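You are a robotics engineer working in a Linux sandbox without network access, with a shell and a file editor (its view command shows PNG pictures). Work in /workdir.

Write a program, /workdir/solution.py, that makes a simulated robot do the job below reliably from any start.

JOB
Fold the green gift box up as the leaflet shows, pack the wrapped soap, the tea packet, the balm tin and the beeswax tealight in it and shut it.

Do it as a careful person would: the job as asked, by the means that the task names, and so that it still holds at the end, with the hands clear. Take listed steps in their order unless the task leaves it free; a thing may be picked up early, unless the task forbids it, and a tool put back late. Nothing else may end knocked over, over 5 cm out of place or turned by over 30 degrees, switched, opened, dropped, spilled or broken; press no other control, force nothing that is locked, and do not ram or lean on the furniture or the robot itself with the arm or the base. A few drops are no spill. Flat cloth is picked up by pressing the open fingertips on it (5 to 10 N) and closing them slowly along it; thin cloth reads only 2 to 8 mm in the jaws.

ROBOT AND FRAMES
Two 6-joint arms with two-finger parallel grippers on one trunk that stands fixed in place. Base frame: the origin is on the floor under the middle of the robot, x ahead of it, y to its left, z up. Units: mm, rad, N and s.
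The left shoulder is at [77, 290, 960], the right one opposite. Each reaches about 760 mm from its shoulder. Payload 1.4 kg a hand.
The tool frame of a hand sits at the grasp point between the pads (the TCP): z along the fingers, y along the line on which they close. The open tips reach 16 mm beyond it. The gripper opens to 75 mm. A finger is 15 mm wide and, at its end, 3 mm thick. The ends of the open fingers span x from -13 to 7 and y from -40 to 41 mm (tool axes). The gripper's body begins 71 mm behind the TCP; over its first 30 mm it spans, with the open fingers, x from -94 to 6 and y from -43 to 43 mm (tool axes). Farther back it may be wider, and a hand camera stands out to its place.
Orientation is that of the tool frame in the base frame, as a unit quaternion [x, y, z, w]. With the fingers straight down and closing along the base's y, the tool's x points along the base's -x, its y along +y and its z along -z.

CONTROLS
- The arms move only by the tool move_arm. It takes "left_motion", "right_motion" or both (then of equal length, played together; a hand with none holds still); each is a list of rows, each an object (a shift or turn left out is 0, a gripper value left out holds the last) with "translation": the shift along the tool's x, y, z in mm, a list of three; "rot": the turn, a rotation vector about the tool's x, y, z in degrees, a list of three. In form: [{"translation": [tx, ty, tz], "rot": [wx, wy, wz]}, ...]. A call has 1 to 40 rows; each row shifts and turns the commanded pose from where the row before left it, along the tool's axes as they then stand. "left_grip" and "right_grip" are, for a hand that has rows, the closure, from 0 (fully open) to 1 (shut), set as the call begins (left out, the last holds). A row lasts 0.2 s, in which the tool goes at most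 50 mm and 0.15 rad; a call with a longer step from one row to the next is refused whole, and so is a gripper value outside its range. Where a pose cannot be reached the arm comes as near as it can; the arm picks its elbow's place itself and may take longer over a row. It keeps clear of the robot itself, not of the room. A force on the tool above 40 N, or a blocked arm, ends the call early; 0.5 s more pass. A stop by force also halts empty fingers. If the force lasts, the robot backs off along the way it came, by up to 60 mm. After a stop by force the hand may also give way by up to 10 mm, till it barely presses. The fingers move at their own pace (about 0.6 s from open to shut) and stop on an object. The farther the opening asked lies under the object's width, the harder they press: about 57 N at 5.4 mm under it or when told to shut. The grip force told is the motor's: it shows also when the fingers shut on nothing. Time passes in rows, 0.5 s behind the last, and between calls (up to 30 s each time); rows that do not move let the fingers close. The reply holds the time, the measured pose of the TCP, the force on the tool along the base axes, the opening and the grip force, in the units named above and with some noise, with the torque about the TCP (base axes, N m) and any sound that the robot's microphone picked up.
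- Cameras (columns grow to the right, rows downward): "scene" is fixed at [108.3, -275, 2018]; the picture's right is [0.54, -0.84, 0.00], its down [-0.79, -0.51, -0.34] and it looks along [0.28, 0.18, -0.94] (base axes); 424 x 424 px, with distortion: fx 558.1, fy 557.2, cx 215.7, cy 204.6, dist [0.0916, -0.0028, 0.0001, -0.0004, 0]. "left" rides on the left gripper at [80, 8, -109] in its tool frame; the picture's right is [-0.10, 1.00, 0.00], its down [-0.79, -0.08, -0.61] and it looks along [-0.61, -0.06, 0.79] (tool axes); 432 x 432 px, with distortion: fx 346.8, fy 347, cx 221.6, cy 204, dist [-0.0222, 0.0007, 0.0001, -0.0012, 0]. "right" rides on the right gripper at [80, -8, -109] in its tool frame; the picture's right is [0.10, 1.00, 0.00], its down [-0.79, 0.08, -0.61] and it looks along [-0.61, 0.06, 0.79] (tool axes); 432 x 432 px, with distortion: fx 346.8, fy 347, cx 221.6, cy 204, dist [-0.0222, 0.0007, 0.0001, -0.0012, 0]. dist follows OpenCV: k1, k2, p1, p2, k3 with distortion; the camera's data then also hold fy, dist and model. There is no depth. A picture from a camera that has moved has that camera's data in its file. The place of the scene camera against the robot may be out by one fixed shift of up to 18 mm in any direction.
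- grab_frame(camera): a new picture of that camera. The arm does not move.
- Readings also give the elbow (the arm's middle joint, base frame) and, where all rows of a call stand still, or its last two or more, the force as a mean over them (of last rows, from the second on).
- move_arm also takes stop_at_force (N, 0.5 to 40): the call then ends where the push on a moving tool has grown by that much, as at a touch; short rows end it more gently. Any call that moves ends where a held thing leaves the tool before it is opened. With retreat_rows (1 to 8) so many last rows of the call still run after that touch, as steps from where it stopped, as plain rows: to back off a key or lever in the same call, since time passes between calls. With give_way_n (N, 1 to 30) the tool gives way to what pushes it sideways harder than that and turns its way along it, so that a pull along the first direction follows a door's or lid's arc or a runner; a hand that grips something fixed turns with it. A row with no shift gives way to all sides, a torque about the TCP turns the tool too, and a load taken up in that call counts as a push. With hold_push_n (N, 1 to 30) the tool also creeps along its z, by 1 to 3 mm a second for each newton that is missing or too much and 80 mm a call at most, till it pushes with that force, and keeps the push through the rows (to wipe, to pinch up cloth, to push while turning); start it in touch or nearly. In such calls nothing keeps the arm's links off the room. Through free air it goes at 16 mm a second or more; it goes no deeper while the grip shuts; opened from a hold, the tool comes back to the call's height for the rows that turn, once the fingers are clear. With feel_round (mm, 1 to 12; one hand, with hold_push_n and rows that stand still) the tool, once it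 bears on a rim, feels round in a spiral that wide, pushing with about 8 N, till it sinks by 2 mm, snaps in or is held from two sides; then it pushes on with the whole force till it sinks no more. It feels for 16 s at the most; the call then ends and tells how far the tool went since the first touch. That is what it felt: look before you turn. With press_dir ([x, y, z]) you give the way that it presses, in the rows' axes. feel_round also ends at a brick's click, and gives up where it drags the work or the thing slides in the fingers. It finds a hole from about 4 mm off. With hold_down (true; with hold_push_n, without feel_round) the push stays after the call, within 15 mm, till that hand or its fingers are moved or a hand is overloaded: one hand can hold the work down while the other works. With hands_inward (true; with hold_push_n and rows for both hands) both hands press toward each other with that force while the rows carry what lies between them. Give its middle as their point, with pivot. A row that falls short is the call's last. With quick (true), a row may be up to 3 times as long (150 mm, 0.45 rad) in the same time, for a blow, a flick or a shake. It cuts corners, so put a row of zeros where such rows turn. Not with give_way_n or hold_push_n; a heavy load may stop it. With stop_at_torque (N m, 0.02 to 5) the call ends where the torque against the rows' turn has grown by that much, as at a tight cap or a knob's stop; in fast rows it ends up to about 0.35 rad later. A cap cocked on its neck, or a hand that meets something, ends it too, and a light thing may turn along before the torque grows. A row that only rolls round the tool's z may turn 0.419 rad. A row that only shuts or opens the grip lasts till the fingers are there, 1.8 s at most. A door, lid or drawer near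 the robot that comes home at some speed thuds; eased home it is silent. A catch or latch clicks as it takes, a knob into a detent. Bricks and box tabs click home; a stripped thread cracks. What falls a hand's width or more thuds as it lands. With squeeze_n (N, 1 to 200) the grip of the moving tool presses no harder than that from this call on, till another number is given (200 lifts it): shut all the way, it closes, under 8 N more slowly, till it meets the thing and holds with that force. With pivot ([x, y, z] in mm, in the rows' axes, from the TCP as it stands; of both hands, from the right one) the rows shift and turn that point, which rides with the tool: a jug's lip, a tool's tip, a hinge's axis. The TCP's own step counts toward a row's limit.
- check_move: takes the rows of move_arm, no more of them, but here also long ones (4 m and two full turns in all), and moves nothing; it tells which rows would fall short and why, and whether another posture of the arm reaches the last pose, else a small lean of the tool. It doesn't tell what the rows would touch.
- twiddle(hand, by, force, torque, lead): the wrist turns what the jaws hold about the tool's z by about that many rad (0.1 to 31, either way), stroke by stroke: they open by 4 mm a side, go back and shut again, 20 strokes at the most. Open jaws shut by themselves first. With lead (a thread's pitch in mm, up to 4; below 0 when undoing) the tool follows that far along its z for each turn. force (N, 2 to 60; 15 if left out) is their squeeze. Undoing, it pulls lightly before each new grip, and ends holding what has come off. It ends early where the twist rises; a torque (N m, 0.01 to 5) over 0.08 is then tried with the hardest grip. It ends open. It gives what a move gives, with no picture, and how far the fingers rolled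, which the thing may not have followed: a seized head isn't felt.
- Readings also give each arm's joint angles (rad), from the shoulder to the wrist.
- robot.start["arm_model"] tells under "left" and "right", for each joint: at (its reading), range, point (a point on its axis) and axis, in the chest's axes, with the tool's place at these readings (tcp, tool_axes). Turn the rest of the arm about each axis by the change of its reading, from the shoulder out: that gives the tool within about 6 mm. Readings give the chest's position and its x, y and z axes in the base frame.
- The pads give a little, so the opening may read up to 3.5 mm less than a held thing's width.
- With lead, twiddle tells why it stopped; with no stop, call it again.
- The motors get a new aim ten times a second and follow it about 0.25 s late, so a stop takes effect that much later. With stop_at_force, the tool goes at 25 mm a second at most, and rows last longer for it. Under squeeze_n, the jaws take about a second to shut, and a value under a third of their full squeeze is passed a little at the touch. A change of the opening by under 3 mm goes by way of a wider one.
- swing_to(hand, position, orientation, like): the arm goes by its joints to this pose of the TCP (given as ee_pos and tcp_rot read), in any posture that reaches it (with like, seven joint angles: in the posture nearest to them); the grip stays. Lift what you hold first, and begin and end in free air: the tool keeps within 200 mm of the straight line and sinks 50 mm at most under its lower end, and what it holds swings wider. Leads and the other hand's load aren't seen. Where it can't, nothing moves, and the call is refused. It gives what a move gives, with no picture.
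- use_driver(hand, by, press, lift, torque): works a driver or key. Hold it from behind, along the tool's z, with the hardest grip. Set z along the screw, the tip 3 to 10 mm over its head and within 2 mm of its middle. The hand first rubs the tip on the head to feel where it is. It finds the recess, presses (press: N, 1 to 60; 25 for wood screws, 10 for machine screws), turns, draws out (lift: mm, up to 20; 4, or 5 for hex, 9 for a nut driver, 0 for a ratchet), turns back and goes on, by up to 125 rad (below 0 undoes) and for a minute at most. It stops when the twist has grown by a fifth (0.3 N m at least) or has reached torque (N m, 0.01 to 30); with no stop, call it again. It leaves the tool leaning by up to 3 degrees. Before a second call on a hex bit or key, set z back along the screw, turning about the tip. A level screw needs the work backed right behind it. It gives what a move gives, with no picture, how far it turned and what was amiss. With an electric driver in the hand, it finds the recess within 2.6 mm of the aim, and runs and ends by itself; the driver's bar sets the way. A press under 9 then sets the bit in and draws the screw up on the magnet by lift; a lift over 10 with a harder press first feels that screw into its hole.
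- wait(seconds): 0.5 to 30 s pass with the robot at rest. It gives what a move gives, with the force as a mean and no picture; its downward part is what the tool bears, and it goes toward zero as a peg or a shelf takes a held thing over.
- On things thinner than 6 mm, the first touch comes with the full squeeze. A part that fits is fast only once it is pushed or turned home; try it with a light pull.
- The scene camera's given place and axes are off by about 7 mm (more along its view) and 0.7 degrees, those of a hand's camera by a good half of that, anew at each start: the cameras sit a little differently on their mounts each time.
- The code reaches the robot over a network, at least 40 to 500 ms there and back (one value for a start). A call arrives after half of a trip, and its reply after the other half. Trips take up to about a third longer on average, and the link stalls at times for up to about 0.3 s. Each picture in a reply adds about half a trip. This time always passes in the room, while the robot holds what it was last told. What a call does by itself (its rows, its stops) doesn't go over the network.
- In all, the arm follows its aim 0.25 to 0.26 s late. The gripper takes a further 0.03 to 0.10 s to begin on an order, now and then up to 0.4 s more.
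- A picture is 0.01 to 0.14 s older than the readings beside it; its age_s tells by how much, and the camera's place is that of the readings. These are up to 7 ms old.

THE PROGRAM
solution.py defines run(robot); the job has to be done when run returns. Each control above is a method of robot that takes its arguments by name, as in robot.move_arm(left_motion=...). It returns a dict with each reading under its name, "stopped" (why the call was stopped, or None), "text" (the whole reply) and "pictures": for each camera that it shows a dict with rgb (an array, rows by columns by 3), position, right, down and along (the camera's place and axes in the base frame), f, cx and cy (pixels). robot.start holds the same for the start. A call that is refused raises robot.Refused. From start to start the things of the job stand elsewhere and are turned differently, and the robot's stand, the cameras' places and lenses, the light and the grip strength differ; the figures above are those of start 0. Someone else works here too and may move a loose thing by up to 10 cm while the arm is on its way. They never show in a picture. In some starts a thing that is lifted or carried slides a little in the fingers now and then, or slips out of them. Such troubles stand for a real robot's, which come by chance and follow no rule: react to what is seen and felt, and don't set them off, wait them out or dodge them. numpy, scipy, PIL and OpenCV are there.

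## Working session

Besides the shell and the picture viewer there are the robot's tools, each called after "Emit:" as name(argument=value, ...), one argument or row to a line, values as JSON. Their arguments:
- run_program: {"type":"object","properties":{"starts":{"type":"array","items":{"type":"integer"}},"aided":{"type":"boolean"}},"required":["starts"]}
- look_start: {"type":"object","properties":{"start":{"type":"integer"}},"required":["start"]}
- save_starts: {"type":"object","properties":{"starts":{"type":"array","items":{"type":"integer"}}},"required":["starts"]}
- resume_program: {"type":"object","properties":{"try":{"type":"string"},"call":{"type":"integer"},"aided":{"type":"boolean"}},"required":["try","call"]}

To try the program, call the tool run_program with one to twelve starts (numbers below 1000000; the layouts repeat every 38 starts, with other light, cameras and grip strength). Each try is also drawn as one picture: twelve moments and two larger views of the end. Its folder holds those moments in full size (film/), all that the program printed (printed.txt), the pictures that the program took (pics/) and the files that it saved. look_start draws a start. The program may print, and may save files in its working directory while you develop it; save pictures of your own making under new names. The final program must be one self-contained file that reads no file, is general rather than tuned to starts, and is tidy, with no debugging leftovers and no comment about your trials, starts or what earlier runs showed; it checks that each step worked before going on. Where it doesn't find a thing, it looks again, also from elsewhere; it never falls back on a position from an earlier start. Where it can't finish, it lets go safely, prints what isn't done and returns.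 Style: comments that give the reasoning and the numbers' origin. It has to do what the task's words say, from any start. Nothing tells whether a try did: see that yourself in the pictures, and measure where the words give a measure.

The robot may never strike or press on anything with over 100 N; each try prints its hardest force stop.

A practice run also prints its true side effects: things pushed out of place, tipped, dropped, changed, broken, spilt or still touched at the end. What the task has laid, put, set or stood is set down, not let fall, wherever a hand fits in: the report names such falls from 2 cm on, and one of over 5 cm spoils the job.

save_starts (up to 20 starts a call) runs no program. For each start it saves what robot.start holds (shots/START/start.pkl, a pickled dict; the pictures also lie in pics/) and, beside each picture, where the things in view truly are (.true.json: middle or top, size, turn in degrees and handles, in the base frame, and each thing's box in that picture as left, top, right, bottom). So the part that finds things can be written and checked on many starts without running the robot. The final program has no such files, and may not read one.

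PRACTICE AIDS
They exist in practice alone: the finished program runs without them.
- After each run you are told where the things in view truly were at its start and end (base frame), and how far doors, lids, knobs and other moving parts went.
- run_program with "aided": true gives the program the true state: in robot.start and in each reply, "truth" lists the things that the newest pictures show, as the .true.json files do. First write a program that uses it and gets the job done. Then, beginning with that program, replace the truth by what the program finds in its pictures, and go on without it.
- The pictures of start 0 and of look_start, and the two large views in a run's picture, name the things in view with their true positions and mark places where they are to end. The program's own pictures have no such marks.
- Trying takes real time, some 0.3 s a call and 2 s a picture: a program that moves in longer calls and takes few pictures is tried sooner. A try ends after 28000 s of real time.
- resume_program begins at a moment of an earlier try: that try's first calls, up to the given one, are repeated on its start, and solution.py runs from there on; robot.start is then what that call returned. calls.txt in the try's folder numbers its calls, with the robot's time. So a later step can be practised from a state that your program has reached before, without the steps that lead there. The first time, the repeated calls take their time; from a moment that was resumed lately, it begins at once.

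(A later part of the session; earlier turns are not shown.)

```bash
cd /workdir; cat src/a_head.py src/b_arm.py src/c_box.py
```

```text
"""Fold the green gift box, pack the four gifts and shut it.

The blank is the one known shape in view, so the hand cameras and the soft arms
are first calibrated on it. After that the program keeps a model of the box (its
place and the angle of every crease), fits it to new pictures after each step,
and goes on only when the fit shows that the step has worked.

Units: mm and N; joint angles in rad; crease angles, headings and leans in degrees.
"""
import re
from collections import Counter, namedtuple
from contextlib import suppress
from copy import copy
from functools import cache
from itertools import product

import cv2
import numpy as np
from scipy import ndimage
from scipy.optimize import brentq
from scipy.spatial import cKDTree
from scipy.spatial.distance import cdist
from scipy.spatial.transform import Rotation
import pickle, time  #DBG
np.set_printoptions(precision=1, suppress=True, linewidth=200)  #DBG

DEG = np.pi / 180
EX, EY, EZ = np.eye(3)
ZERO = np.zeros(3)
TABLE = 730.0  # height of the work top; the calibration takes up what it is out by


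class Trouble(Exception):
    """A step cannot be done, or has not worked."""


class Stopped(Trouble):
    """The robot has ended a move early."""


class CutShort(Trouble):
    """The robot has kept an arm from coming too near itself."""


class GiveUp(Exception):
    """Trying again is of no more use."""


def unit(v):
    v = np.asarray(v, float)
    return v / np.linalg.norm(v, axis=-1, keepdims=True)


def cross(a, b):
    """Cross product of two plain vectors, without numpy's overhead."""
    return np.array([a[1] * b[2] - a[2] * b[1], a[2] * b[0] - a[0] * b[2], a[0] * b[1] - a[1] * b[0]])


def turn(vector):
    """Rotation matrix of a rotation vector (rad)."""
    return cv2.Rodrigues(np.asarray(vector, float))[0]


def turn_between(a, b):
    """Rotation vector that takes the axes a to the axes b, in the axes a."""
    return Rotation.from_matrix(a.T @ b).as_rotvec()


def spin(degrees):
    return turn(EZ * degrees * DEG)


def heading(v):
    return np.arctan2(v[1], v[0]) / DEG


def wrap(degrees, period=360):
    return (degrees + period / 2) % period - period / 2


def sin(degrees):
    return np.sin(degrees * DEG)


def cos(degrees):
    return np.cos(degrees * DEG)


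def blend(first, last, steps):
    """Even steps from first (left out) to last."""
    return np.linspace(np.array(first, float), np.array(last, float), steps + 1)[1:]

# ---------------------------------------------------------------- the arms

HANDS = ('left', 'right')
OTHER = {'left': 'right', 'right': 'left'}
SIDE = {'left': 1.0, 'right': -1.0}

# Joints, links and ranges as robot.start["arm_model"] gives them. The third of
# the seven joint readings never moves. The first is kept from swinging back to the trunk.
MOVING = [0, 1, 3, 4, 5, 6]
Q_MIN = np.array([-1.4, -1.536, 0.24, -1.536, 0.035, -2.059])
Q_MAX = np.array([1.62, 2.059, 3.054, 1.536, 3.107, 2.059])
UPPER_ARM, FOREARM, CRANK = 264.0, np.hypot(245, 60), np.arctan2(245, 60) - np.pi / 2
WRIST = np.array([44, 0, 166.3])  # the TCP seen from the wrist, tool axes
TIP = np.array([0, 0, 16.0])

# How the joints give, from comparing commands, readings and pictures: the
# motors' stiffness (N m/rad), the lag that friction leaves behind a command,
# the play between motor and link, and the links' sag (rad per N m of weight).
STIFFNESS = np.array([80, 80, 80, 10, 10, 10.0])
LAG = np.array([8, 22, 18, 15, 16, 16]) * 1e-3
PLAY = np.array([0.2, 0.1, 0.02, 0.05, 0.13, 0.11]) * DEG
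SAG = np.array([0, 0.05, 0, 0.4, 0.3, 0]) * DEG


def shoulder(hand):
    return np.array([60, 300 * SIDE[hand], 960.0])


def forward(hand, q):
    """TCP, tool axes, and a point on each joint's axis with its direction."""
    side = SIDE[hand]
    plane = turn(-side * q[0] * EZ)
    pitch = q[1] + q[2] + q[3]
    points = [shoulder(hand)]
    for length, angle in ((20, np.pi / 2), (UPPER_ARM, q[1]), (FOREARM, q[1] + q[2] + CRANK), (74, pitch)):
        points.append(points[-1] + length * (plane[:, 0] * np.sin(angle) + EZ * np.cos(angle)))
    pitched = plane @ turn(pitch * EY)
    tool = pitched @ turn(-side * (q[4] - np.pi / 2) * EX) @ turn(-side * q[5] * EZ)
    axes = [-side * EZ, plane[:, 1], plane[:, 1], plane[:, 1], -side * pitched[:, 0], -side * tool[:, 2]]
    return points[-1] + tool @ WRIST, tool, np.array(points + points[-1:]), np.array(axes)


def inverse(hand, p, tool):
    """Joint angles for one pose or an array of poses (elbow up).

    Also gives the reach left over (in 100 mm) and the joints' points and axes.
    """
    side, origin = SIDE[hand], shoulder(hand)
    wrist = p - tool @ WRIST - origin
    yaw = np.arctan2(wrist[..., 1], wrist[..., 0])
    out = np.stack([np.cos(yaw), np.sin(yaw), 0 * yaw], -1)
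    across = np.stack([-np.sin(yaw), np.cos(yaw), 0 * yaw], -1)
    m0, m1, m2 = (out[..., None] * tool).sum(-2), (across[..., None] * tool).sum(-2), tool[..., 2, :]
    swing = np.arcsin(np.clip(-m1[..., 2], -1, 1))
    pitch = np.arctan2(m0[..., 2], m2[..., 2]) % (2 * np.pi)
    c, s = np.cos(pitch), np.sin(pitch)
    roll = np.arctan2(np.cos(swing) * m1[..., 0] + np.sin(swing) * (s * m0[..., 0] + c * m2[..., 0]),
                      c * m0[..., 0] - s * m2[..., 0])
    r, z = np.hypot(wrist[..., 0], wrist[..., 1]) - 20 - 74 * s, wrist[..., 2] - 74 * c
    span = np.hypot(r, z)
    elbow = np.arccos(np.clip((span ** 2 - UPPER_ARM ** 2 - FOREARM ** 2) / (2 * UPPER_ARM * FOREARM), -1, 1))
    lift = np.arctan2(r, z) - np.arctan2(FOREARM * np.sin(elbow), UPPER_ARM + FOREARM * np.cos(elbow))
    q = np.stack([-side * yaw, lift, elbow - CRANK, pitch - lift - elbow + CRANK,
                  np.pi / 2 - side * swing, -side * roll], -1)

    def along(angle):
        return out * np.sin(angle)[..., None] + EZ * np.cos(angle)[..., None]

    points = np.stack([0 * out, 20 * out, 20 * out + UPPER_ARM * along(lift),
                       wrist - 74 * along(pitch), wrist, wrist], -2) + origin
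    axes = np.stack([0 * out - side * EZ, across, across, across,
                     -side * along(pitch + np.pi / 2), -side * tool[..., 2]], -2)
    return q, (512 - span) / 100, points, axes


def weight_torques(hand, q):
    """Torque of the arm's own weight on each joint (N m); masses fitted to the sag."""
    _, tool, points, axes = forward(hand, q)
    masses = np.array([1.47, 0.98, 0.47, 0.4, 0.75]) * 9.81e-3
    centres = np.vstack([(points[1:4] + points[2:5]) / 2, points[4] + tool[:, 2] * 20, points[4] + tool @ [5, 0, 80]])
    levers = centres[None] - points[:, None]
    carried = np.arange(1, 6)[None] >= np.arange(6)[:, None]
    return ((levers[..., 0] * axes[:, 1:2] - levers[..., 1] * axes[:, :1]) * carried) @ masses


def strain(levers, axes, lead):
    """Share of the allowed lead of the command over the joints that a push uses.

    The robot calls the arm blocked when the wrist's pitch trails by about 0.13
    rad, another joint by 0.18 rad or the tool by 140 mm; friction takes its part.
    """
    shift = np.linalg.norm((levers * lead[..., None]).sum(-2), axis=-1)
    twist = np.linalg.norm((axes * lead[..., None]).sum(-2), axis=-1)
    return np.max([np.abs(lead[..., 3]) / 0.108, np.abs(lead).max(-1) / 0.15, shift / 102, twist / 0.29], 0)


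def strongest_press(place, points, axes, way):
    """The hardest that the arm can press one way at a place of its tool (N); takes arrays too."""
    levers = np.cross(axes, place[..., None, :] - points)
    return 1 / strain(levers, axes, levers @ way / 1000 / STIFFNESS)


@cache
def hand_balls(hand, opening):
    """The hand as balls (x, y, z, radius) in the tool frame."""
    parts = [((-12, 0, -72, 20), (-80, 0, -72, 20), 4), ((-44, 0, -100, 32), (-44, 0, -166, 32), 4),
             ((88, 8 * SIDE[hand], -120, 22),) * 2 + (1,), ((62, 6 * SIDE[hand], -122, 10), (0, 0, -122, 10), 4)]
    for k in (1, -1):
        parts += [((0, k * (opening / 2 + 2), 11, 5), (-3, k * (opening / 2 + 7), -45, 12), 6),
                  ((-12, k * (opening / 2 + 3), 2, 5), (-88, k * (opening / 2 + 10), -58, 14), 7),
                  ((-12, k * 44, -72, 18), (-84, k * 44, -72, 18), 4)]
    return np.vstack([np.linspace(*part) for part in parts])


# The fingers' ends are there to touch the card and the table; all else keeps off.
ENDS = hand_balls('left', 0)[:, 2] >= -15
# The balls that follow the hand's: wrist motor, wrist, forearm, upper arm.
ARM_RADII = [34] * 2 + [34] * 3 + [36, 34, 36, 42, 48, 57, 57] + [42, 44, 54, 59, 62]
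MOTOR, UPPER = len(ENDS) + 1, len(ENDS) + 12
OUTERMOST = [4, 6, 8, 10, 13, 18, 22, 25, 26, 29, 30, 35, 39, 42, 43, 46, 47, 48, *range(49, 64, 2)]


def ball_gap(a, b):
    return (cdist(a[:, :3], b[:, :3]) - a[:, 3:] - b[:, 3]).min()


class Pose:
    """Where a point of the tool is to be, with what axes, and how it is to push."""

    def __init__(self, place, axes, point=TIP, force=ZERO, second=None):
        self.axes, self.point = axes, np.asarray(point, float)
        self.p = np.asarray(place, float) - axes @ self.point
        self.pushes = [(self.point, force)] + ([second] if second else [])

    @property
    def place(self):
        return self.p + self.axes @ self.point

    def moved(self, shift):
        return Pose(self.place + shift, self.axes, self.point)

    def within(self, frame):
        """This pose in the room, when it is given in the frame of a box or a gift."""
        (_, force), *more = [(point, frame.axes @ force) for point, force in self.pushes]
        return Pose(frame.p + frame.axes @ self.place, frame.axes @ self.axes, self.point, force, *more)

    def line_to(self, goal, step):
        """Poses from here to the goal, no more than step mm and 0.1 rad apart."""
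        rotation = turn_between(self.axes, goal.axes)
        count = int(max(np.linalg.norm(goal.p - self.p) / step, np.linalg.norm(rotation) / 0.1) + 1)
        return [Pose(self.p + (goal.p - self.p) * f, self.axes @ turn(rotation * f), ZERO) for f in blend(0, 1, count)]


class Arm:
    """One arm: its readings, its calibration and the command it was last given."""

    def __init__(self, hand, start):
        self.hand, self.origin = hand, shoulder(hand)
        # Found by the calibration: the joints' zeros, then shift and turn of
        # the shoulder, then shift and turn of the camera on its mount.
        self.errors = np.zeros(18)
        self.load = np.zeros((0, 3))  # corners of what the hand carries, tool frame
        self.pinching = False  # whether the jaws are meant to be holding something
        self.read(start)
        self.forget_command()

    def read(self, reply):
        self.read_p = np.array(reply[self.hand + '_ee_pos'])
        self.read_axes = Rotation.from_quat(reply[self.hand + '_tcp_rot']).as_matrix()
        self.q = inverse(self.hand, self.read_p, self.read_axes)[0]
        self.opening = reply[self.hand + '_opening']
        self.force = np.array(reply[self.hand + '_force'])
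        self.torque = np.array(reply[self.hand + '_torque'])

    def forget_command(self, trim=0):
        """After a stop the robot's command is where the arm stands."""
        self.command, self.aim = self.q.copy(), self.q.copy()
        self.way, self.lead, self.trim = np.zeros(6), np.zeros(6), np.zeros(6) + trim

    def lean_on_play(self):
        """Which side of its play each joint lies on: its motor has last pulled toward the command."""
        return np.clip((self.q - self.command) / (0.6 * LAG), -1, 1)

    def true(self, q, play=0):
        """As forward(), for where the arm truly is at the readings q."""
        p, tool, points, axes = forward(self.hand, q + self.errors[:6] + SAG * weight_torques(self.hand, q) + PLAY * play)
        tilt = turn(self.errors[9:12])
        return self.to_room(p), tilt @ tool, self.to_room(points), axes @ tilt.T

    def to_room(self, points):
        return self.origin + (points - self.origin) @ turn(self.errors[9:12]).T + self.errors[6:9]

    def pose(self):
        p, tool = self.true(self.q, self.lean_on_play())[:2]
        return Pose(p, tool, ZERO)

    def aimed_pose(self):
        p, tool = self.true(self.aim)[:2]
        return Pose(p, tool, ZERO)

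    def where(self, point):
        """Where a point of the tool truly is."""
        pose = self.pose()
        return pose.p + pose.axes @ point

    def solve(self, p, tool):
        """Readings at which the tool is at these true poses (sag aside), and the room to the joints' stops."""
        tilt = turn(self.errors[9:12])
        links, reach, points, axes = inverse(self.hand, self.origin + (p - self.origin - self.errors[6:9]) @ tilt,
                                             tilt.T @ tool)
        q = links - self.errors[:6]
        room = np.minimum(np.minimum(q, links) - Q_MIN, Q_MAX - np.maximum(q, links)).min(-1)
        return q, np.minimum(room, reach), self.to_room(points), axes

    def balls(self, p, tool, points, opening):
        """The hand, the wrist with its motor, the forearm and the upper arm as balls; takes arrays of poses too."""
        hand = hand_balls(self.hand, round(opening))
        t = np.linspace(0, 1, 7)[:, None]
        post, root, elbow, cuff, wrist = (points[..., None, k, :] for k in range(5))
        motor = unit(np.cross(wrist - cuff, np.cross(EZ, root - post)))
        centres = np.concatenate([hand[:, :3] @ np.swapaxes(tool, -1, -2) + p[..., None, :],
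                                  wrist + motor * [[42], [80]], wrist + (cuff - wrist) * t[::3],
                                  cuff + (elbow - cuff) * t, root + (elbow - root) * t[2:]], -2)
        radii = np.broadcast_to(np.r_[hand[:, 3], ARM_RADII], centres.shape[:-1])
        return np.concatenate([centres, radii[..., None]], -1)

    def balls_at(self, q, opening):
        return self.balls(*self.true(q)[:3], opening)

    def balls_now(self):
        return self.balls_at(self.q, self.opening)

    def target(self, pose):
        """Joint readings for a pose, and the lead beyond them that makes its push."""
        axes = pose.axes
        for _ in range(20):
            q, room, points, joint_axes = self.solve(pose.place - axes @ pose.point, axes)
            if room >= 0.04:
                break
            # At the edge of the range, keep the point and lean the hand outward.
            axes = turn(unit(cross(pose.place - self.origin, EZ)) * DEG) @ axes
        else:
            raise Trouble('the %s arm cannot reach %s' % (self.hand, pose.place.round()))
        p = pose.place - axes @ pose.point
        lead = sum(np.cross(joint_axes, p + axes @ point - points) @ force for point, force in pose.pushes)
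        lead = lead / 1000 / STIFFNESS
        lead /= max(1, strain(np.cross(joint_axes, p - points), joint_axes, lead))
        return np.r_[q - SAG * weight_torques(self.hand, q), lead]

    def correct(self, target):
        """Trim the command so that joints which have stuck short of the target get there."""
        error = target[:6] - self.q - PLAY * self.lean_on_play()
        stuck = np.abs(error) > 0.003
        lead = self.command - self.q - target[6:]
        self.aim, self.way = target[:6], np.where(stuck, np.sign(error), self.way)
        wanted = self.q + target[6:] + lead - np.clip(lead, -LAG, LAG) + 0.8 * error + LAG * self.way
        self.trim = np.where(stuck, wanted, self.command) - self.aim - target[6:] - (LAG + PLAY) * self.way

    def joint_line(self, start, goal):
        """Targets along a straight line of the joints, as fast as rows may go, easing in at the end."""
        poses = [forward(self.hand, q)[:2] for q in np.linspace(start, goal, 9)]
        pace = max(max(np.linalg.norm(a[0] - b[0]) / 40, np.linalg.norm(turn_between(a[1], b[1])) / 0.125)
                   for a, b in zip(poses, poses[1:]))
        count = int(8 * pace) + 1
        return [np.r_[start + (goal - start) * k / (count + 0.4), np.zeros(6)]
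                for k in [*range(1, count + 1), count + 0.3, count + 0.4]]

    def rows(self, targets):
        """Rows for move_arm. Each joint is led by its friction's lag, the way it is going."""
        rows = []
        p0, tool0 = forward(self.hand, self.command)[:2]
        for target in targets:
            self.way = np.clip(self.way + (target[:6] - self.aim) / 0.002, -1, 1)
            self.aim, self.lead = target[:6], target[6:]
            command = np.clip(self.aim + (LAG + PLAY) * self.way + self.trim + target[6:], Q_MIN + 0.03, Q_MAX - 0.03)
            while True:
                p, tool = forward(self.hand, command)[:2]
                rotation = turn_between(tool0, tool)
                excess = max(np.linalg.norm(p - p0) / 49, np.linalg.norm(rotation) / 0.147)
                if excess <= 1:
                    break
                command = self.command + (command - self.command) * 0.98 / excess
            rows.append({'translation': (tool0.T @ (p - p0)).tolist(), 'rot': (rotation / DEG).tolist()})
            self.command, p0, tool0 = command, p, tool
        return rows

# ---------------------------------------------------------------- the box

CARD = 3.0  # thickness of the board


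def mirrored(outline):
    return [(-x, y) for x, y in outline[::-1]]


def both_halves(half):
    return half + mirrored(half)


# The flat blank, measured in calibrated pictures: x across, y from the middle
# of the base toward the lid. Each panel has its parent, a point of its crease,
# the way out from that crease, and its outline.
PANELS = {
    'base': (None, None, None, both_halves([(86.4, -69), (86.4, 69)])),
    'front': ('base', (0, -69), (0, -1), both_halves([(88.4, -119), (88.4, -69)])),
    'top': ('front', (0, -119), (0, -1), both_halves([(84.4, -124.8), (84.4, -119)])),
    'inner': ('top', (0, -124.8), (0, -1), both_halves([(81.4, -173.3), (84.4, -124.8)])),
    'back': ('base', (0, 69), (0, 1), both_halves([(87.2, 69), (87.2, 118)])),
    'lid': ('back', (0, 118), (0, 1), both_halves([(83.5, 118), (83.5, 246)])),
    'flap': ('lid', (0, 246), (0, 1), both_halves([(78.3, 246), (66.3, 287.6)])),
}
HALF_PANELS = {
    'side': ('base', (86.4, 0), (1, 0), [(86.4, -66.3), (136.3, -66.3), (136.3, 66.3), (86.4, 66.3)]),
    'front ear': ('side', (86.4, -66.3), (0, -1),
                  [(90.8, -126.3), (124.6, -126.3), (134.4, -106), (134.4, -66.3), (90.8, -66.3)]),
    'back ear': ('side', (86.4, 66.3), (0, 1),
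                 [(90.6, 66.3), (134.5, 66.3), (134.5, 101.8), (124.6, 122), (90.6, 122)]),
    'wing': ('lid', (82, 195), (1, 0),
             [(82, 123.9), (92, 126.6), (102, 133.7), (110, 144), (118, 157.3), (124, 169.8), (124, 223.8), (82, 240.7)]),
    'tab': ('inner', (48, -173.3), (0, -1), [(32, -176), (64, -176), (65.5, -173.3), (30.5, -173.3)]),
}
for _name, (_parent, _point, _out, _outline) in HALF_PANELS.items():
    for _mark, _sign in (('+', 1), ('-', -1)):
        PANELS[_name + _mark] = (_parent + _mark * (_parent in HALF_PANELS), (_point[0] * _sign, _point[1]),
                                 (_out[0] * _sign, _out[1]), _outline if _sign > 0 else mirrored(_outline))
NAMES = list(PANELS)
CREASES = [name for name in NAMES[1:] if not name.startswith('tab')]
SLOT = (29.5, 66.5, -65, -60.4)  # |x| and y of the two slots in the base


def family(name):
    """A panel and all that hang on it."""
    return [name] + [kin for child in NAMES if PANELS[child][0] == name for kin in family(child)]


class Plate:
    """A panel as a convex solid, with points along its rim and over its face."""

    def __init__(self, name):
        outline = PANELS[name][3]
        corners = np.c_[outline, np.zeros(len(outline))]
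        sides = np.roll(corners, -1, 0) - corners
        outward = unit(np.cross(sides, EZ))
        self.corners = corners
        self.normals = np.vstack([EZ, -EZ, outward])
        self.offsets = np.r_[CARD, 0, (outward * corners).sum(1)]
        # Faces and creases are green; cut edges show the brown core.
        creases = [PANELS[kin][1:3] for kin in CREASES if name in (kin, PANELS[kin][0])]
        self.green = np.array([True, True] + [any(abs((point - corner) @ way) < 2 and abs(way @ out) > 0.999 for point, out in creases)
                                              for corner, way in zip(corners[:, :2], outward[:, :2])])
        counts = (np.linalg.norm(sides, axis=1) // 5).astype(int)
        self.rim = np.vstack([c + s * (np.arange(n)[:, None] + 0.5) / max(n, 1) for c, s, n in zip(corners, sides, counts)])
        self.rim_way = np.repeat(unit(sides), counts, 0)
        low, high = corners.min(0), corners.max(0)
        grid = np.array(list(product(np.arange(low[0], high[0], 16), np.arange(low[1], high[1], 16), [0])))
        grid = grid[(grid @ outward.T < self.offsets[2:] - 4).all(1)]
        self.cloud = np.vstack([corners, self.rim[::2], grid]) + EZ * CARD / 2

    def hit(self, origin, rays):
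        """Where rays (in the blank's frame) first meet the plate, and whether it is green there."""
        speed = self.normals @ rays.T
        with np.errstate(divide='ignore', invalid='ignore'):
            depth = (self.offsets - self.normals @ origin)[:, None].astype(np.float32) / speed
        entries = np.where(speed < 0, depth, 0)
        enter, leave = entries.max(0), np.where(speed > 0, depth, np.inf).min(0)
        return np.where((enter < leave) & (enter > 0), enter, np.inf), entries[self.green].max(0) >= enter


PLATES = {name: Plate(name) for name in NAMES}


class Box:
    """Place and heading of the base on the table, and each crease's angle from flat."""

    def __init__(self, place, yaw, angles=None):
        self.p, self.yaw, self.axes = np.array([*place, TABLE][:3], float), yaw, spin(yaw)
        self.angles = {name: float((angles or {}).get(name, 0)) for name in NAMES}
        self.frames = {'base': (self.axes, self.p)}

    def bent(self, angles):
        return Box(self.p, self.yaw, {**self.angles, **angles})

    def bend(self, name):
        """A crease's angle; the two creases at the wall's top count as one."""
        return self.angles[name] + self.angles['inner'] * (name == 'top')

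    def at(self, *local):
        return self.p + self.axes @ local

    def local(self, points):
        return (points - self.p) @ self.axes

    def frame(self, name):
        """Axes and origin that take the flat blank's coordinates to the room, for one panel."""
        if name not in self.frames:
            parent, point, out, _ = PANELS[name]
            axes, origin = self.frame(parent)
            point = np.array([*point, CARD / 2])
            fold = turn(cross([*out, 0], EZ) * self.angles[name] * DEG)
            self.frames[name] = axes @ fold, origin + axes @ (point - fold @ point)
        return self.frames[name]

    def on(self, name, points):
        axes, origin = self.frame(name)
        return np.asarray(points, float) @ axes.T + origin

    def crease(self, name):
        """A point of the crease, the way out from it with the panel unfolded, and the axis of the fold."""
        parent, point, out, _ = PANELS[name]
        axes = self.frame(parent)[0]
        return self.on(parent, [*point, CARD / 2]), axes @ [*out, 0], axes @ cross([*out, 0], EZ)

    def cloud(self, without=()):
        return np.vstack([self.on(name, PLATES[name].cloud) for name in NAMES if name not in without])

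    def cast(self, origin, rays, names=NAMES):
        """For each ray: depth of the nearest panel, its index (-1 for none), and whether it shows green."""
        depth = np.full(len(rays), np.inf)
        index, green = np.full(len(rays), -1), np.zeros(len(rays), bool)
        for name in names:
            axes, shift = self.frame(name)
            start, ways = (origin - shift) @ axes, rays @ axes
            near, face = PLATES[name].hit(start, ways)
            first = np.nonzero(near < depth)[0]
            depth[first], index[first], green[first] = near[first], NAMES.index(name), face[first]
            if name == 'base':
                x, y, _ = (start + ways[first] * near[first, None]).T
                green[first] &= ~((np.abs(x) > SLOT[0]) & (np.abs(x) < SLOT[1]) & (y > SLOT[2]) & (y < SLOT[3]))
        return depth, index, green

    def corners(self, names=NAMES):
        return np.vstack([self.on(name, PLATES[name].corners) for name in names])

    def rims(self, names):
        """Points on the rims of both faces of some panels, the rims' directions, and the panels' indices."""
        parts = [(self.on(name, plate.rim + EZ * z), plate.rim_way @ self.frame(name)[0].T, [k] * len(plate.rim))
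                 for k, (name, plate) in enumerate(PLATES.items()) if name in names for z in (0, CARD)]
        return [np.concatenate(part) for part in zip(*parts)]


# What follows once the inner wall's tabs are in their slots. Most of it is then hidden.
LOCKED = {'side+': 89, 'side-': 89, 'front ear+': 90, 'front ear-': 90, 'front': 89, 'top': 88, 'inner': 92}


def is_locked(box):
    return all(box.angles[name] == angle for name, angle in LOCKED.items())


def is_shut(box):
    """Only a flap that is tucked in lets the lid down level, and keeps it from springing up again."""
    return box.angles['back'] > 82 and box.angles['back'] + box.angles['lid'] > 174


def hidden_creases(box):
    return ['flap'] if is_shut(box) else []
```

```bash
cd /workdir; cat src/d_see.py
```

```text
# ---------------------------------------------------------------- seeing the box

def camera_pose(picture):
    axes = np.column_stack([picture['right'], picture['down'], picture['along']])
    return np.array(picture['position'], float), Rotation.from_matrix(axes).as_matrix()


def sample(image, pixels, border=cv2.BORDER_REPLICATE):
    return cv2.remap(image, pixels.astype(np.float32), None, cv2.INTER_LINEAR, borderMode=border)


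def twist(point, axis):
    """A turn about an axis through a point, as the speed of the origin and the spin."""
    return np.r_[cross(point, axis), axis]


def slides_and_turns(point, axes):
    return [np.r_[axis, ZERO] for axis in axes.T] + [twist(point, axis) for axis in axes.T]


class Camera:
    """A hand camera: its lens, and its seat on the hand."""

    def __init__(self, arm, picture):
        self.arm = arm
        self.focus = np.array([picture['f'], picture.get('fy', picture['f'])])
        self.centre = np.array([picture['cx'], picture['cy']])
        self.size = np.array(picture['rgb'].shape[1::-1])
        position, axes = camera_pose(picture)
        self.given = arm.read_axes.T @ (position - arm.read_p), arm.read_axes.T @ axes

    def seat(self, slack=0):
        """The camera's true place and axes in the tool frame."""
        errors = self.arm.errors[12:] + slack
        return self.given[0] + errors[:3], turn(errors[3:]) @ self.given[1]

    def pixels(self, local):
        return local[..., :2] / np.maximum(local[..., 2:], 1) * self.focus + self.centre

    def within(self, pixels):
        return ((pixels > 2) & (pixels < self.size - 3)).all(-1)

    def hand_mask(self, opening):
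        """Pixels that the camera's own hand may cover."""
        place, axes = self.seat()
        mask = np.zeros(self.size[::-1], np.uint8)
        solids = [list(product((-80, 8), (-55, 55), (-58, -75)))]
        # A finger's corners as x, thickness and z; it is straight on the camera's side.
        for k, part in product((1, -1), ([(6, 3, 16), (-4, 3, 16), (6, 7, -14), (-30, 7, -14)],
                                         [(6, 7, -14), (-30, 7, -14), (8, 26, -60), (-70, 26, -60)])):
            solids.append([(x, k * (opening / 2 + y), z) for x, thick, z in part for y in (0, thick)])
        for solid in solids:
            cv2.fillConvexPoly(mask, cv2.convexHull(self.pixels((solid - place) @ axes).astype(np.int32)), 1)
        rim = 13 if self.arm.errors.any() else 41  # wide until the camera's seat is known
        return cv2.dilate(mask, cv2.getStructuringElement(cv2.MORPH_ELLIPSE, (rim, rim)))


class View:
    """A picture, freed of distortion, with the arm's state when it was taken."""

    def __init__(self, camera, picture, in_the_way):
        self.camera, self.arm, self.in_the_way = camera, camera.arm, in_the_way
        self.opening, self.play = self.arm.opening, self.arm.lean_on_play()
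        lens = np.vstack([np.c_[np.diag(camera.focus), camera.centre], EZ])
        rgb = cv2.undistort(np.ascontiguousarray(picture['rgb']), lens, np.array(picture.get('dist', [0.0] * 5)))
        self.rgb = rgb.astype(np.float32)
        position, axes = camera_pose(picture)
        tool = axes @ camera.given[1].T
        self.q = inverse(self.arm.hand, position - tool @ camera.given[0], tool)[0]
        self.slack = np.zeros(6)  # what the calibration leaves unexplained in this one picture
        # Green over red is about +0.3 on the card, 0 on the robot and -0.2 on wood, in sun or shade.
        red, green = self.rgb[..., 0], self.rgb[..., 1]
        self.excess = green - red
        self.greenness = cv2.GaussianBlur(self.excess / (green + red + 20), (0, 0), 0.6)
        self.place()
        self.mask()

    def place(self):
        """Set the camera's pose from the calibration as it now stands."""
        self.tool_p, self.tool, self.joints, self.joint_axes = self.arm.true(self.q, self.play)
        place, axes = self.camera.seat(self.slack)
        self.p, self.axes = self.tool_p + self.tool @ place, self.tool @ axes

    def mask(self, gifts=()):
        """Mark what the robot hides, and where it or a gift may stand in front of the card."""
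        self.hidden = self.camera.hand_mask(self.opening)
        for ball in self.in_the_way:
            depth = (ball[:3] - self.p) @ self.axes[:, 2]
            if depth > ball[3] + 20:
                size = (ball[3] * 1.3 + 12) * self.camera.focus[0] / depth
                cv2.circle(self.hidden, self.project(ball[:3]).astype(int).tolist(), int(size), 1, -1)
        covered = self.hidden.copy()
        for gift in gifts:
            corners = gift.corners(5)
            if ((corners - self.p) @ self.axes[:, 2]).min() > 20:
                cv2.fillConvexPoly(covered, cv2.convexHull(self.project(corners).astype(np.int32)), 1)
        self.covered = covered.astype(np.float32)
        self.unknown = self.covered * (self.greenness < 0.14)

    def project(self, points):
        return self.camera.pixels((points - self.p) @ self.axes)

    def rays(self, pixels):
        flat = (pixels - self.camera.centre) / self.camera.focus
        return np.concatenate([flat, np.ones_like(flat[..., :1])], -1) @ self.axes.T

    def feet(self, points, height=0.0):
        """Where the lines of sight through points meet a level plane."""
        rays = points - self.p
        return self.p + rays * (TABLE + height - self.p[2]) / np.minimum(rays[..., 2:], -1e-3)

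    def shows(self, pixels):
        return (sample(self.hidden, pixels) == 0) & self.camera.within(pixels)

    def gains(self, points, normals):
        """How far points move along directions in the picture (px) with a twist."""
        local = (points - self.p) @ self.axes
        gain = normals * self.camera.focus / local[:, 2:]
        gain = np.c_[gain, -(gain * local[:, :2]).sum(1) / local[:, 2]] @ self.axes.T
        return np.c_[gain, np.cross(points, gain)]

    def seen(self, pixels):
        """+1 where the picture is green, -1 where it is not, 0 where it cannot tell."""
        vote = np.clip((self.greenness - 0.12) / 0.08, -1, 1) * (1 - self.unknown)
        return sample(vote, pixels, cv2.BORDER_CONSTANT)

    def error_twists(self):
        """How the camera moves with each of the arm's 18 errors."""
        return np.array([twist(p, a) for p, a in zip(self.joints, self.joint_axes)]
                        + slides_and_turns(self.joints[0], np.eye(3)) + slides_and_turns(self.p, self.tool))

    def edges(self, box, reach, names=NAMES):
        """Look for the box's green edges within reach (px) of where the model has them.

        Gives, for each edge point that should show: its panel, how far off it
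        was found (nan if not at all), and the change of that with a twist.
        """
        points, ways, panel = box.rims(names)
        pixels = self.project(points)
        keep = self.camera.within(pixels) & ((points - self.p) @ self.axes[:, 2] > 60)
        points, ways, panel, pixels = points[keep], ways[keep], panel[keep], pixels[keep]
        normal = unit((self.project(points + ways) - pixels)[:, ::-1] * [1, -1] + 1e-9)
        # An edge shows where the model is green on one side only, by this panel's doing.
        sides = np.vstack([pixels + 0.3 * normal, pixels - 0.3 * normal])
        _, index, green = (a.reshape(2, -1) for a in box.cast(self.p, self.rays(sides)))
        keep = (green[0] != green[1]) & (index == panel).any(0)
        normal = np.where(green[0, :, None], -normal, normal)
        points, panel, pixels, normal = points[keep], panel[keep], pixels[keep], normal[keep]
        if not len(points):
            return panel, np.zeros(0), np.zeros((0, 6))
        steps = np.arange(-reach - 1.5, reach + 1.6, 0.5)
        line = pixels[:, None] + normal[:, None] * steps[:, None]
        greenness, excess = sample(self.greenness, line), sample(self.excess, line)
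        clear = (sample(self.unknown, line) < 0.1) & self.camera.within(line)
        steps = steps[3:-3]
        fall = (greenness[:, :-6] - greenness[:, 6:]) * (greenness[:, :-6] > 0.1) * (greenness[:, 6:] < 0.13)
        fall *= clear[:, :-6] & clear[:, 6:]
        best = (fall * np.exp(-0.5 * (steps / reach) ** 2)).argmax(1)
        found = fall[np.arange(len(best)), best] > 0.1
        # The ratio's edge leans toward the darker side; the plain difference's does not.
        slope = (excess[:, 2:-4] - excess[:, 4:-2]) * (np.abs(steps - steps[best, None]) < 2.1)
        slope = np.maximum(slope - 0.5 * slope.max(1, keepdims=True), 0) + 1e-9
        miss = np.where(found, (slope * steps).sum(1) / slope.sum(1), np.nan)
        keep = found | clear[:, len(steps) // 2 + 6]
        return panel[keep], miss[keep], self.gains(points, normal)[keep]


def fingertips(views):
    """Where the open fingertips are in the pictures of one camera, as pairs of tool point and pixel.

    In the mean of pictures from several sides only the hand stays sharp and dark.
    """
    view, cell, found = views[0], 0.25, []
    mean = np.mean([other.rgb[..., 1] for other in views], 0)
    for k in (1, -1):
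        z, y = np.mgrid[0:28:cell, 28:52:cell]
        plane = np.stack([np.full(z.shape, 5.8), k * y, z], -1)  # the fingers' straight side
        patch = sample(mean, view.project(view.tool_p + plane @ view.tool.T))
        finger, ground = np.percentile(patch[:24], 15), np.median(patch[-24:])
        labels = ndimage.label(patch < 0.4 * finger + 0.6 * ground)[0]
        dark = labels == np.bincount(labels[0], minlength=2)[1:].argmax() + 1
        end = np.nonzero(dark.any(1))[0].max(initial=0)
        if ground > finger + 30 and 30 < end < 100:
            # 3 mm from its end, a finger's outside is 41 mm from the middle.
            outer = np.nonzero(dark[end - 12])[0].max()
            pixel = view.project(view.tool_p + view.tool @ plane[end, outer])
            found.append((view, np.array([5.8, k * 41, 16]), pixel))
    return found


# Spread of an arm's errors from start to start (see Arm.errors), and of one picture's slack.
ERROR_SPREAD = np.array([0.01, 0.015, 0.015, 0.06, 0.04, 0.06, 12, 12, 8] + [0.015] * 3 + [4] * 3 + [0.007] * 3)
SLACK_SPREAD = np.array([0.3] * 3 + [0.0012] * 3)
CARRIES = np.array([[name in family(crease) for crease in CREASES] for name in NAMES])


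def box_state(box):
    return np.r_[box.p[:2], box.yaw, [box.angles[name] for name in CREASES]]


def box_from(state):
    return Box(state[:2], state[2], dict(zip(CREASES, state[3:])))


def fit_boxes(groups, reaches, calibrate=False, tips=(), names=NAMES):
    """Fit boxes to the edges in their views, by reweighted least squares.

    Each group is a box, the spread of its state (as in box_state), and the views
    that show it. With calibrate, the arms' errors are fitted along. Gives each
    box with the spread left and the share of its edges that lie where they should.
    """
    arms = {view.arm.hand: view.arm for _, _, views in groups for view in views}
    size = len(CREASES) + 3
    first = np.concatenate([box_state(box) for box, _, _ in groups] + [np.zeros(18)] * 2)
    spread = np.concatenate([spread for _, spread, _ in groups] + [ERROR_SPREAD] * 2)
    state = first.copy()
    columns = {hand: size * len(groups) + 18 * k + np.arange(18) for k, hand in enumerate(HANDS)}
    if calibrate:
        for hand, arm in arms.items():
            state[columns[hand]] = arm.errors
    for reach in reaches:
        normal, pull = np.diag(spread ** -2.0), (first - state) / spread ** 2
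        slacks, shares = [], []
        for g, (_, _, views) in enumerate(groups):
            own = size * g + np.arange(size)
            box = box_from(state[own])
            twists = np.array([np.r_[EX, ZERO], np.r_[EY, ZERO], twist(box.p, EZ * DEG)]
                              + [twist(point, axis * DEG) for point, _, axis in map(box.crease, CREASES)])
            misses = []
            for view in views:
                view.place()
                panel, miss, gain = view.edges(box, reach, names)
                misses.append(miss)
                found = np.isfinite(miss)
                panel, miss, gain = panel[found], miss[found], gain[found]
                by_error = -gain @ view.error_twists().T
                slopes = np.c_[gain @ twists.T * np.c_[np.ones((len(miss), 3)), CARRIES[panel]], by_error * calibrate]
                # Neighbouring points share their errors, so each counts as a quarter.
                scale = max(0.7, reach / 4)
                weight = (1 / (1 + (miss / scale) ** 2) / scale ** 2 / 4)[:, None]
                # The picture's slack is solved for and taken out of the joint problem.
                by_slack = by_error[:, 12:]
                loose = np.linalg.inv(by_slack.T @ (by_slack * weight) + np.diag(SLACK_SPREAD ** -2.0))
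                coupling = slopes.T @ (by_slack * weight)
                slack_pull = (by_slack * weight).T @ miss - view.slack / SLACK_SPREAD ** 2
                used = np.r_[own, columns[view.arm.hand]]
                normal[np.ix_(used, used)] += slopes.T @ (slopes * weight) - coupling @ loose @ coupling.T
                pull[used] += (slopes * weight).T @ miss - coupling @ loose @ slack_pull
                slacks.append((view, used, loose, coupling, slack_pull))
            misses = np.concatenate(misses)
            shares.append((np.abs(misses) < 1.5).sum() / (len(misses) + 10))
        for view, point, pixel in tips:
            point = view.tool_p + view.tool @ point
            slopes = -view.gains(np.array([point, point]), np.eye(2)) @ view.error_twists()[12:].T
            used = columns[view.arm.hand][12:]
            normal[np.ix_(used, used)] += slopes.T @ slopes  # found to about a pixel
            pull[used] += slopes.T @ (pixel - view.project(point))
        covariance = np.linalg.inv(normal)
        step = covariance @ pull
        state += step
        if calibrate:
            for hand, arm in arms.items():
                arm.errors = state[columns[hand]]
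        for view, used, loose, coupling, slack_pull in slacks:
            view.slack = view.slack + loose @ (slack_pull - coupling.T @ step[used])
            view.place()
    left = np.sqrt(np.diag(covariance))
    fit_boxes.left = left  #DBG
    return [(box_from(state[size * g:size * (g + 1)]), left[size * g:size * (g + 1)], share)
            for g, share in enumerate(shares)]


def table_grid(low, high, cell, height=0.0):
    x, y = np.meshgrid(np.arange(low[0], high[0], cell), np.arange(low[1], high[1], cell), indexing='ij')
    return np.stack([x, y, np.full(x.shape, TABLE + height)], -1)


def paint(image, cells, value):
    """Fill the hull of points that are given as row and column."""
    hull = cv2.convexHull(np.round(np.clip(cells[:, 1::-1], -2000, 2000) * 16).astype(np.int32))
    cv2.fillConvexPoly(image, hull, value, shift=4)


def search_box(views, box, radius, yaws, play):
    """The place within radius of the box, and the heading among yaws, that covers the green best.

    Pictures and the box's shadow from each camera are laid on the table and slid
    over each other. Each picture may be out by play (mm).
    """
    cell, half = 5.0, 330.0
    grid = table_grid(box.p - radius - half, box.p + radius + half + 1, cell, CARD)
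    pictures = [view.seen(view.project(grid)) for view in views]
    spread = np.ones((2 * int(play / cell) + 1,) * 2, np.uint8)
    best = (-np.inf, box)
    for yaw in yaws:
        turned, total = Box(box.p, yaw, box.angles), 0
        for view, picture in zip(views, pictures):
            shadow = np.zeros((int(2 * half / cell) + 1,) * 2, np.float32)
            for name, plate in PLATES.items():
                paint(shadow, (view.feet(turned.on(name, plate.corners + EZ * CARD), CARD) - box.p + half) / cell, 1)
            score = cv2.matchTemplate(picture, shadow, cv2.TM_CCORR)
            total = total + cv2.dilate(score, spread) + 0.2 * score
        at = np.unravel_index(total.argmax(), total.shape)
        if total[at] > best[0]:
            best = total[at], Box(box.p[:2] - radius + np.array(at) * cell, yaw, box.angles)
    return best[1], best[0] * cell ** 2


def scan_crease(views, box, name):
    """Try a crease at all angles, and keep the one at which its panel's edges show best."""
    # The wall's top is too narrow to show, so it is judged by the inner wall, and folds first.
    shown = 'inner' if name == 'top' else name
    length = np.ptp(PLATES[shown].corners @ [*PANELS[shown][2], 0])
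    best = (-np.inf, box)
    for angle in np.arange(-50 if 'ear' in name else -5, 190 if name == 'top' else 130, 200 / length):
        trial = box.bent({'top': min(angle, 90), 'inner': max(angle - 90, 0)} if name == 'top' else {name: angle})
        miss = np.concatenate([view.edges(trial, 3, [shown])[1] for view in views])
        score = np.nansum(1.6 - (miss / 3.5) ** 2) - 0.6 * len(miss) - 0.05 * abs(angle - box.bend(name))
        best = max(best, (score, trial), key=lambda entry: entry[0])
    return best[1]


def measure_box(views, guess, before):
    """Fit the box to views. The creases in `before` (parents first) have been worked from those angles, and may be far off the guess."""
    known = LOCKED if is_locked(guess) else {}
    unsure = [name for name in before if name not in known]
    loose = [kin for name in unsure for kin in family(name)]
    spread = np.r_[8, 8, 3, 3 - 2.5 * np.isin(CREASES, list(known))]
    for view in views:
        view.slack = np.zeros(6)
    placed = fit_boxes([(guess, spread, views)], (18, 12, 7, 4), names=[n for n in NAMES if n not in loose])[0][0]
    spread[3:] += 7 * np.isin(CREASES, loose)
    # A panel that carries others shows little of itself, so it is also tried as expected, as it was, and halfway.
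    trials = [{}] + [{name: angle} for name in unsure[:1] if name != 'top' and len(family(name)) > 1
                     for angle in np.linspace(guess.angles[name], before[name], 1 + 2 * (abs(guess.angles[name] - before[name]) > 8))]
    fits = []
    for given in trials:
        box = placed.bent(given)
        for name in unsure:
            if name not in given and name not in hidden_creases(box):
                box = scan_crease(views, box, name)
        fits.append(fit_boxes([(box, spread, views)], (6, 4, 3, 3))[0])
    box, spread, share = max(fits, key=lambda fit: fit[2])
    return box.bent(known), spread, share
```

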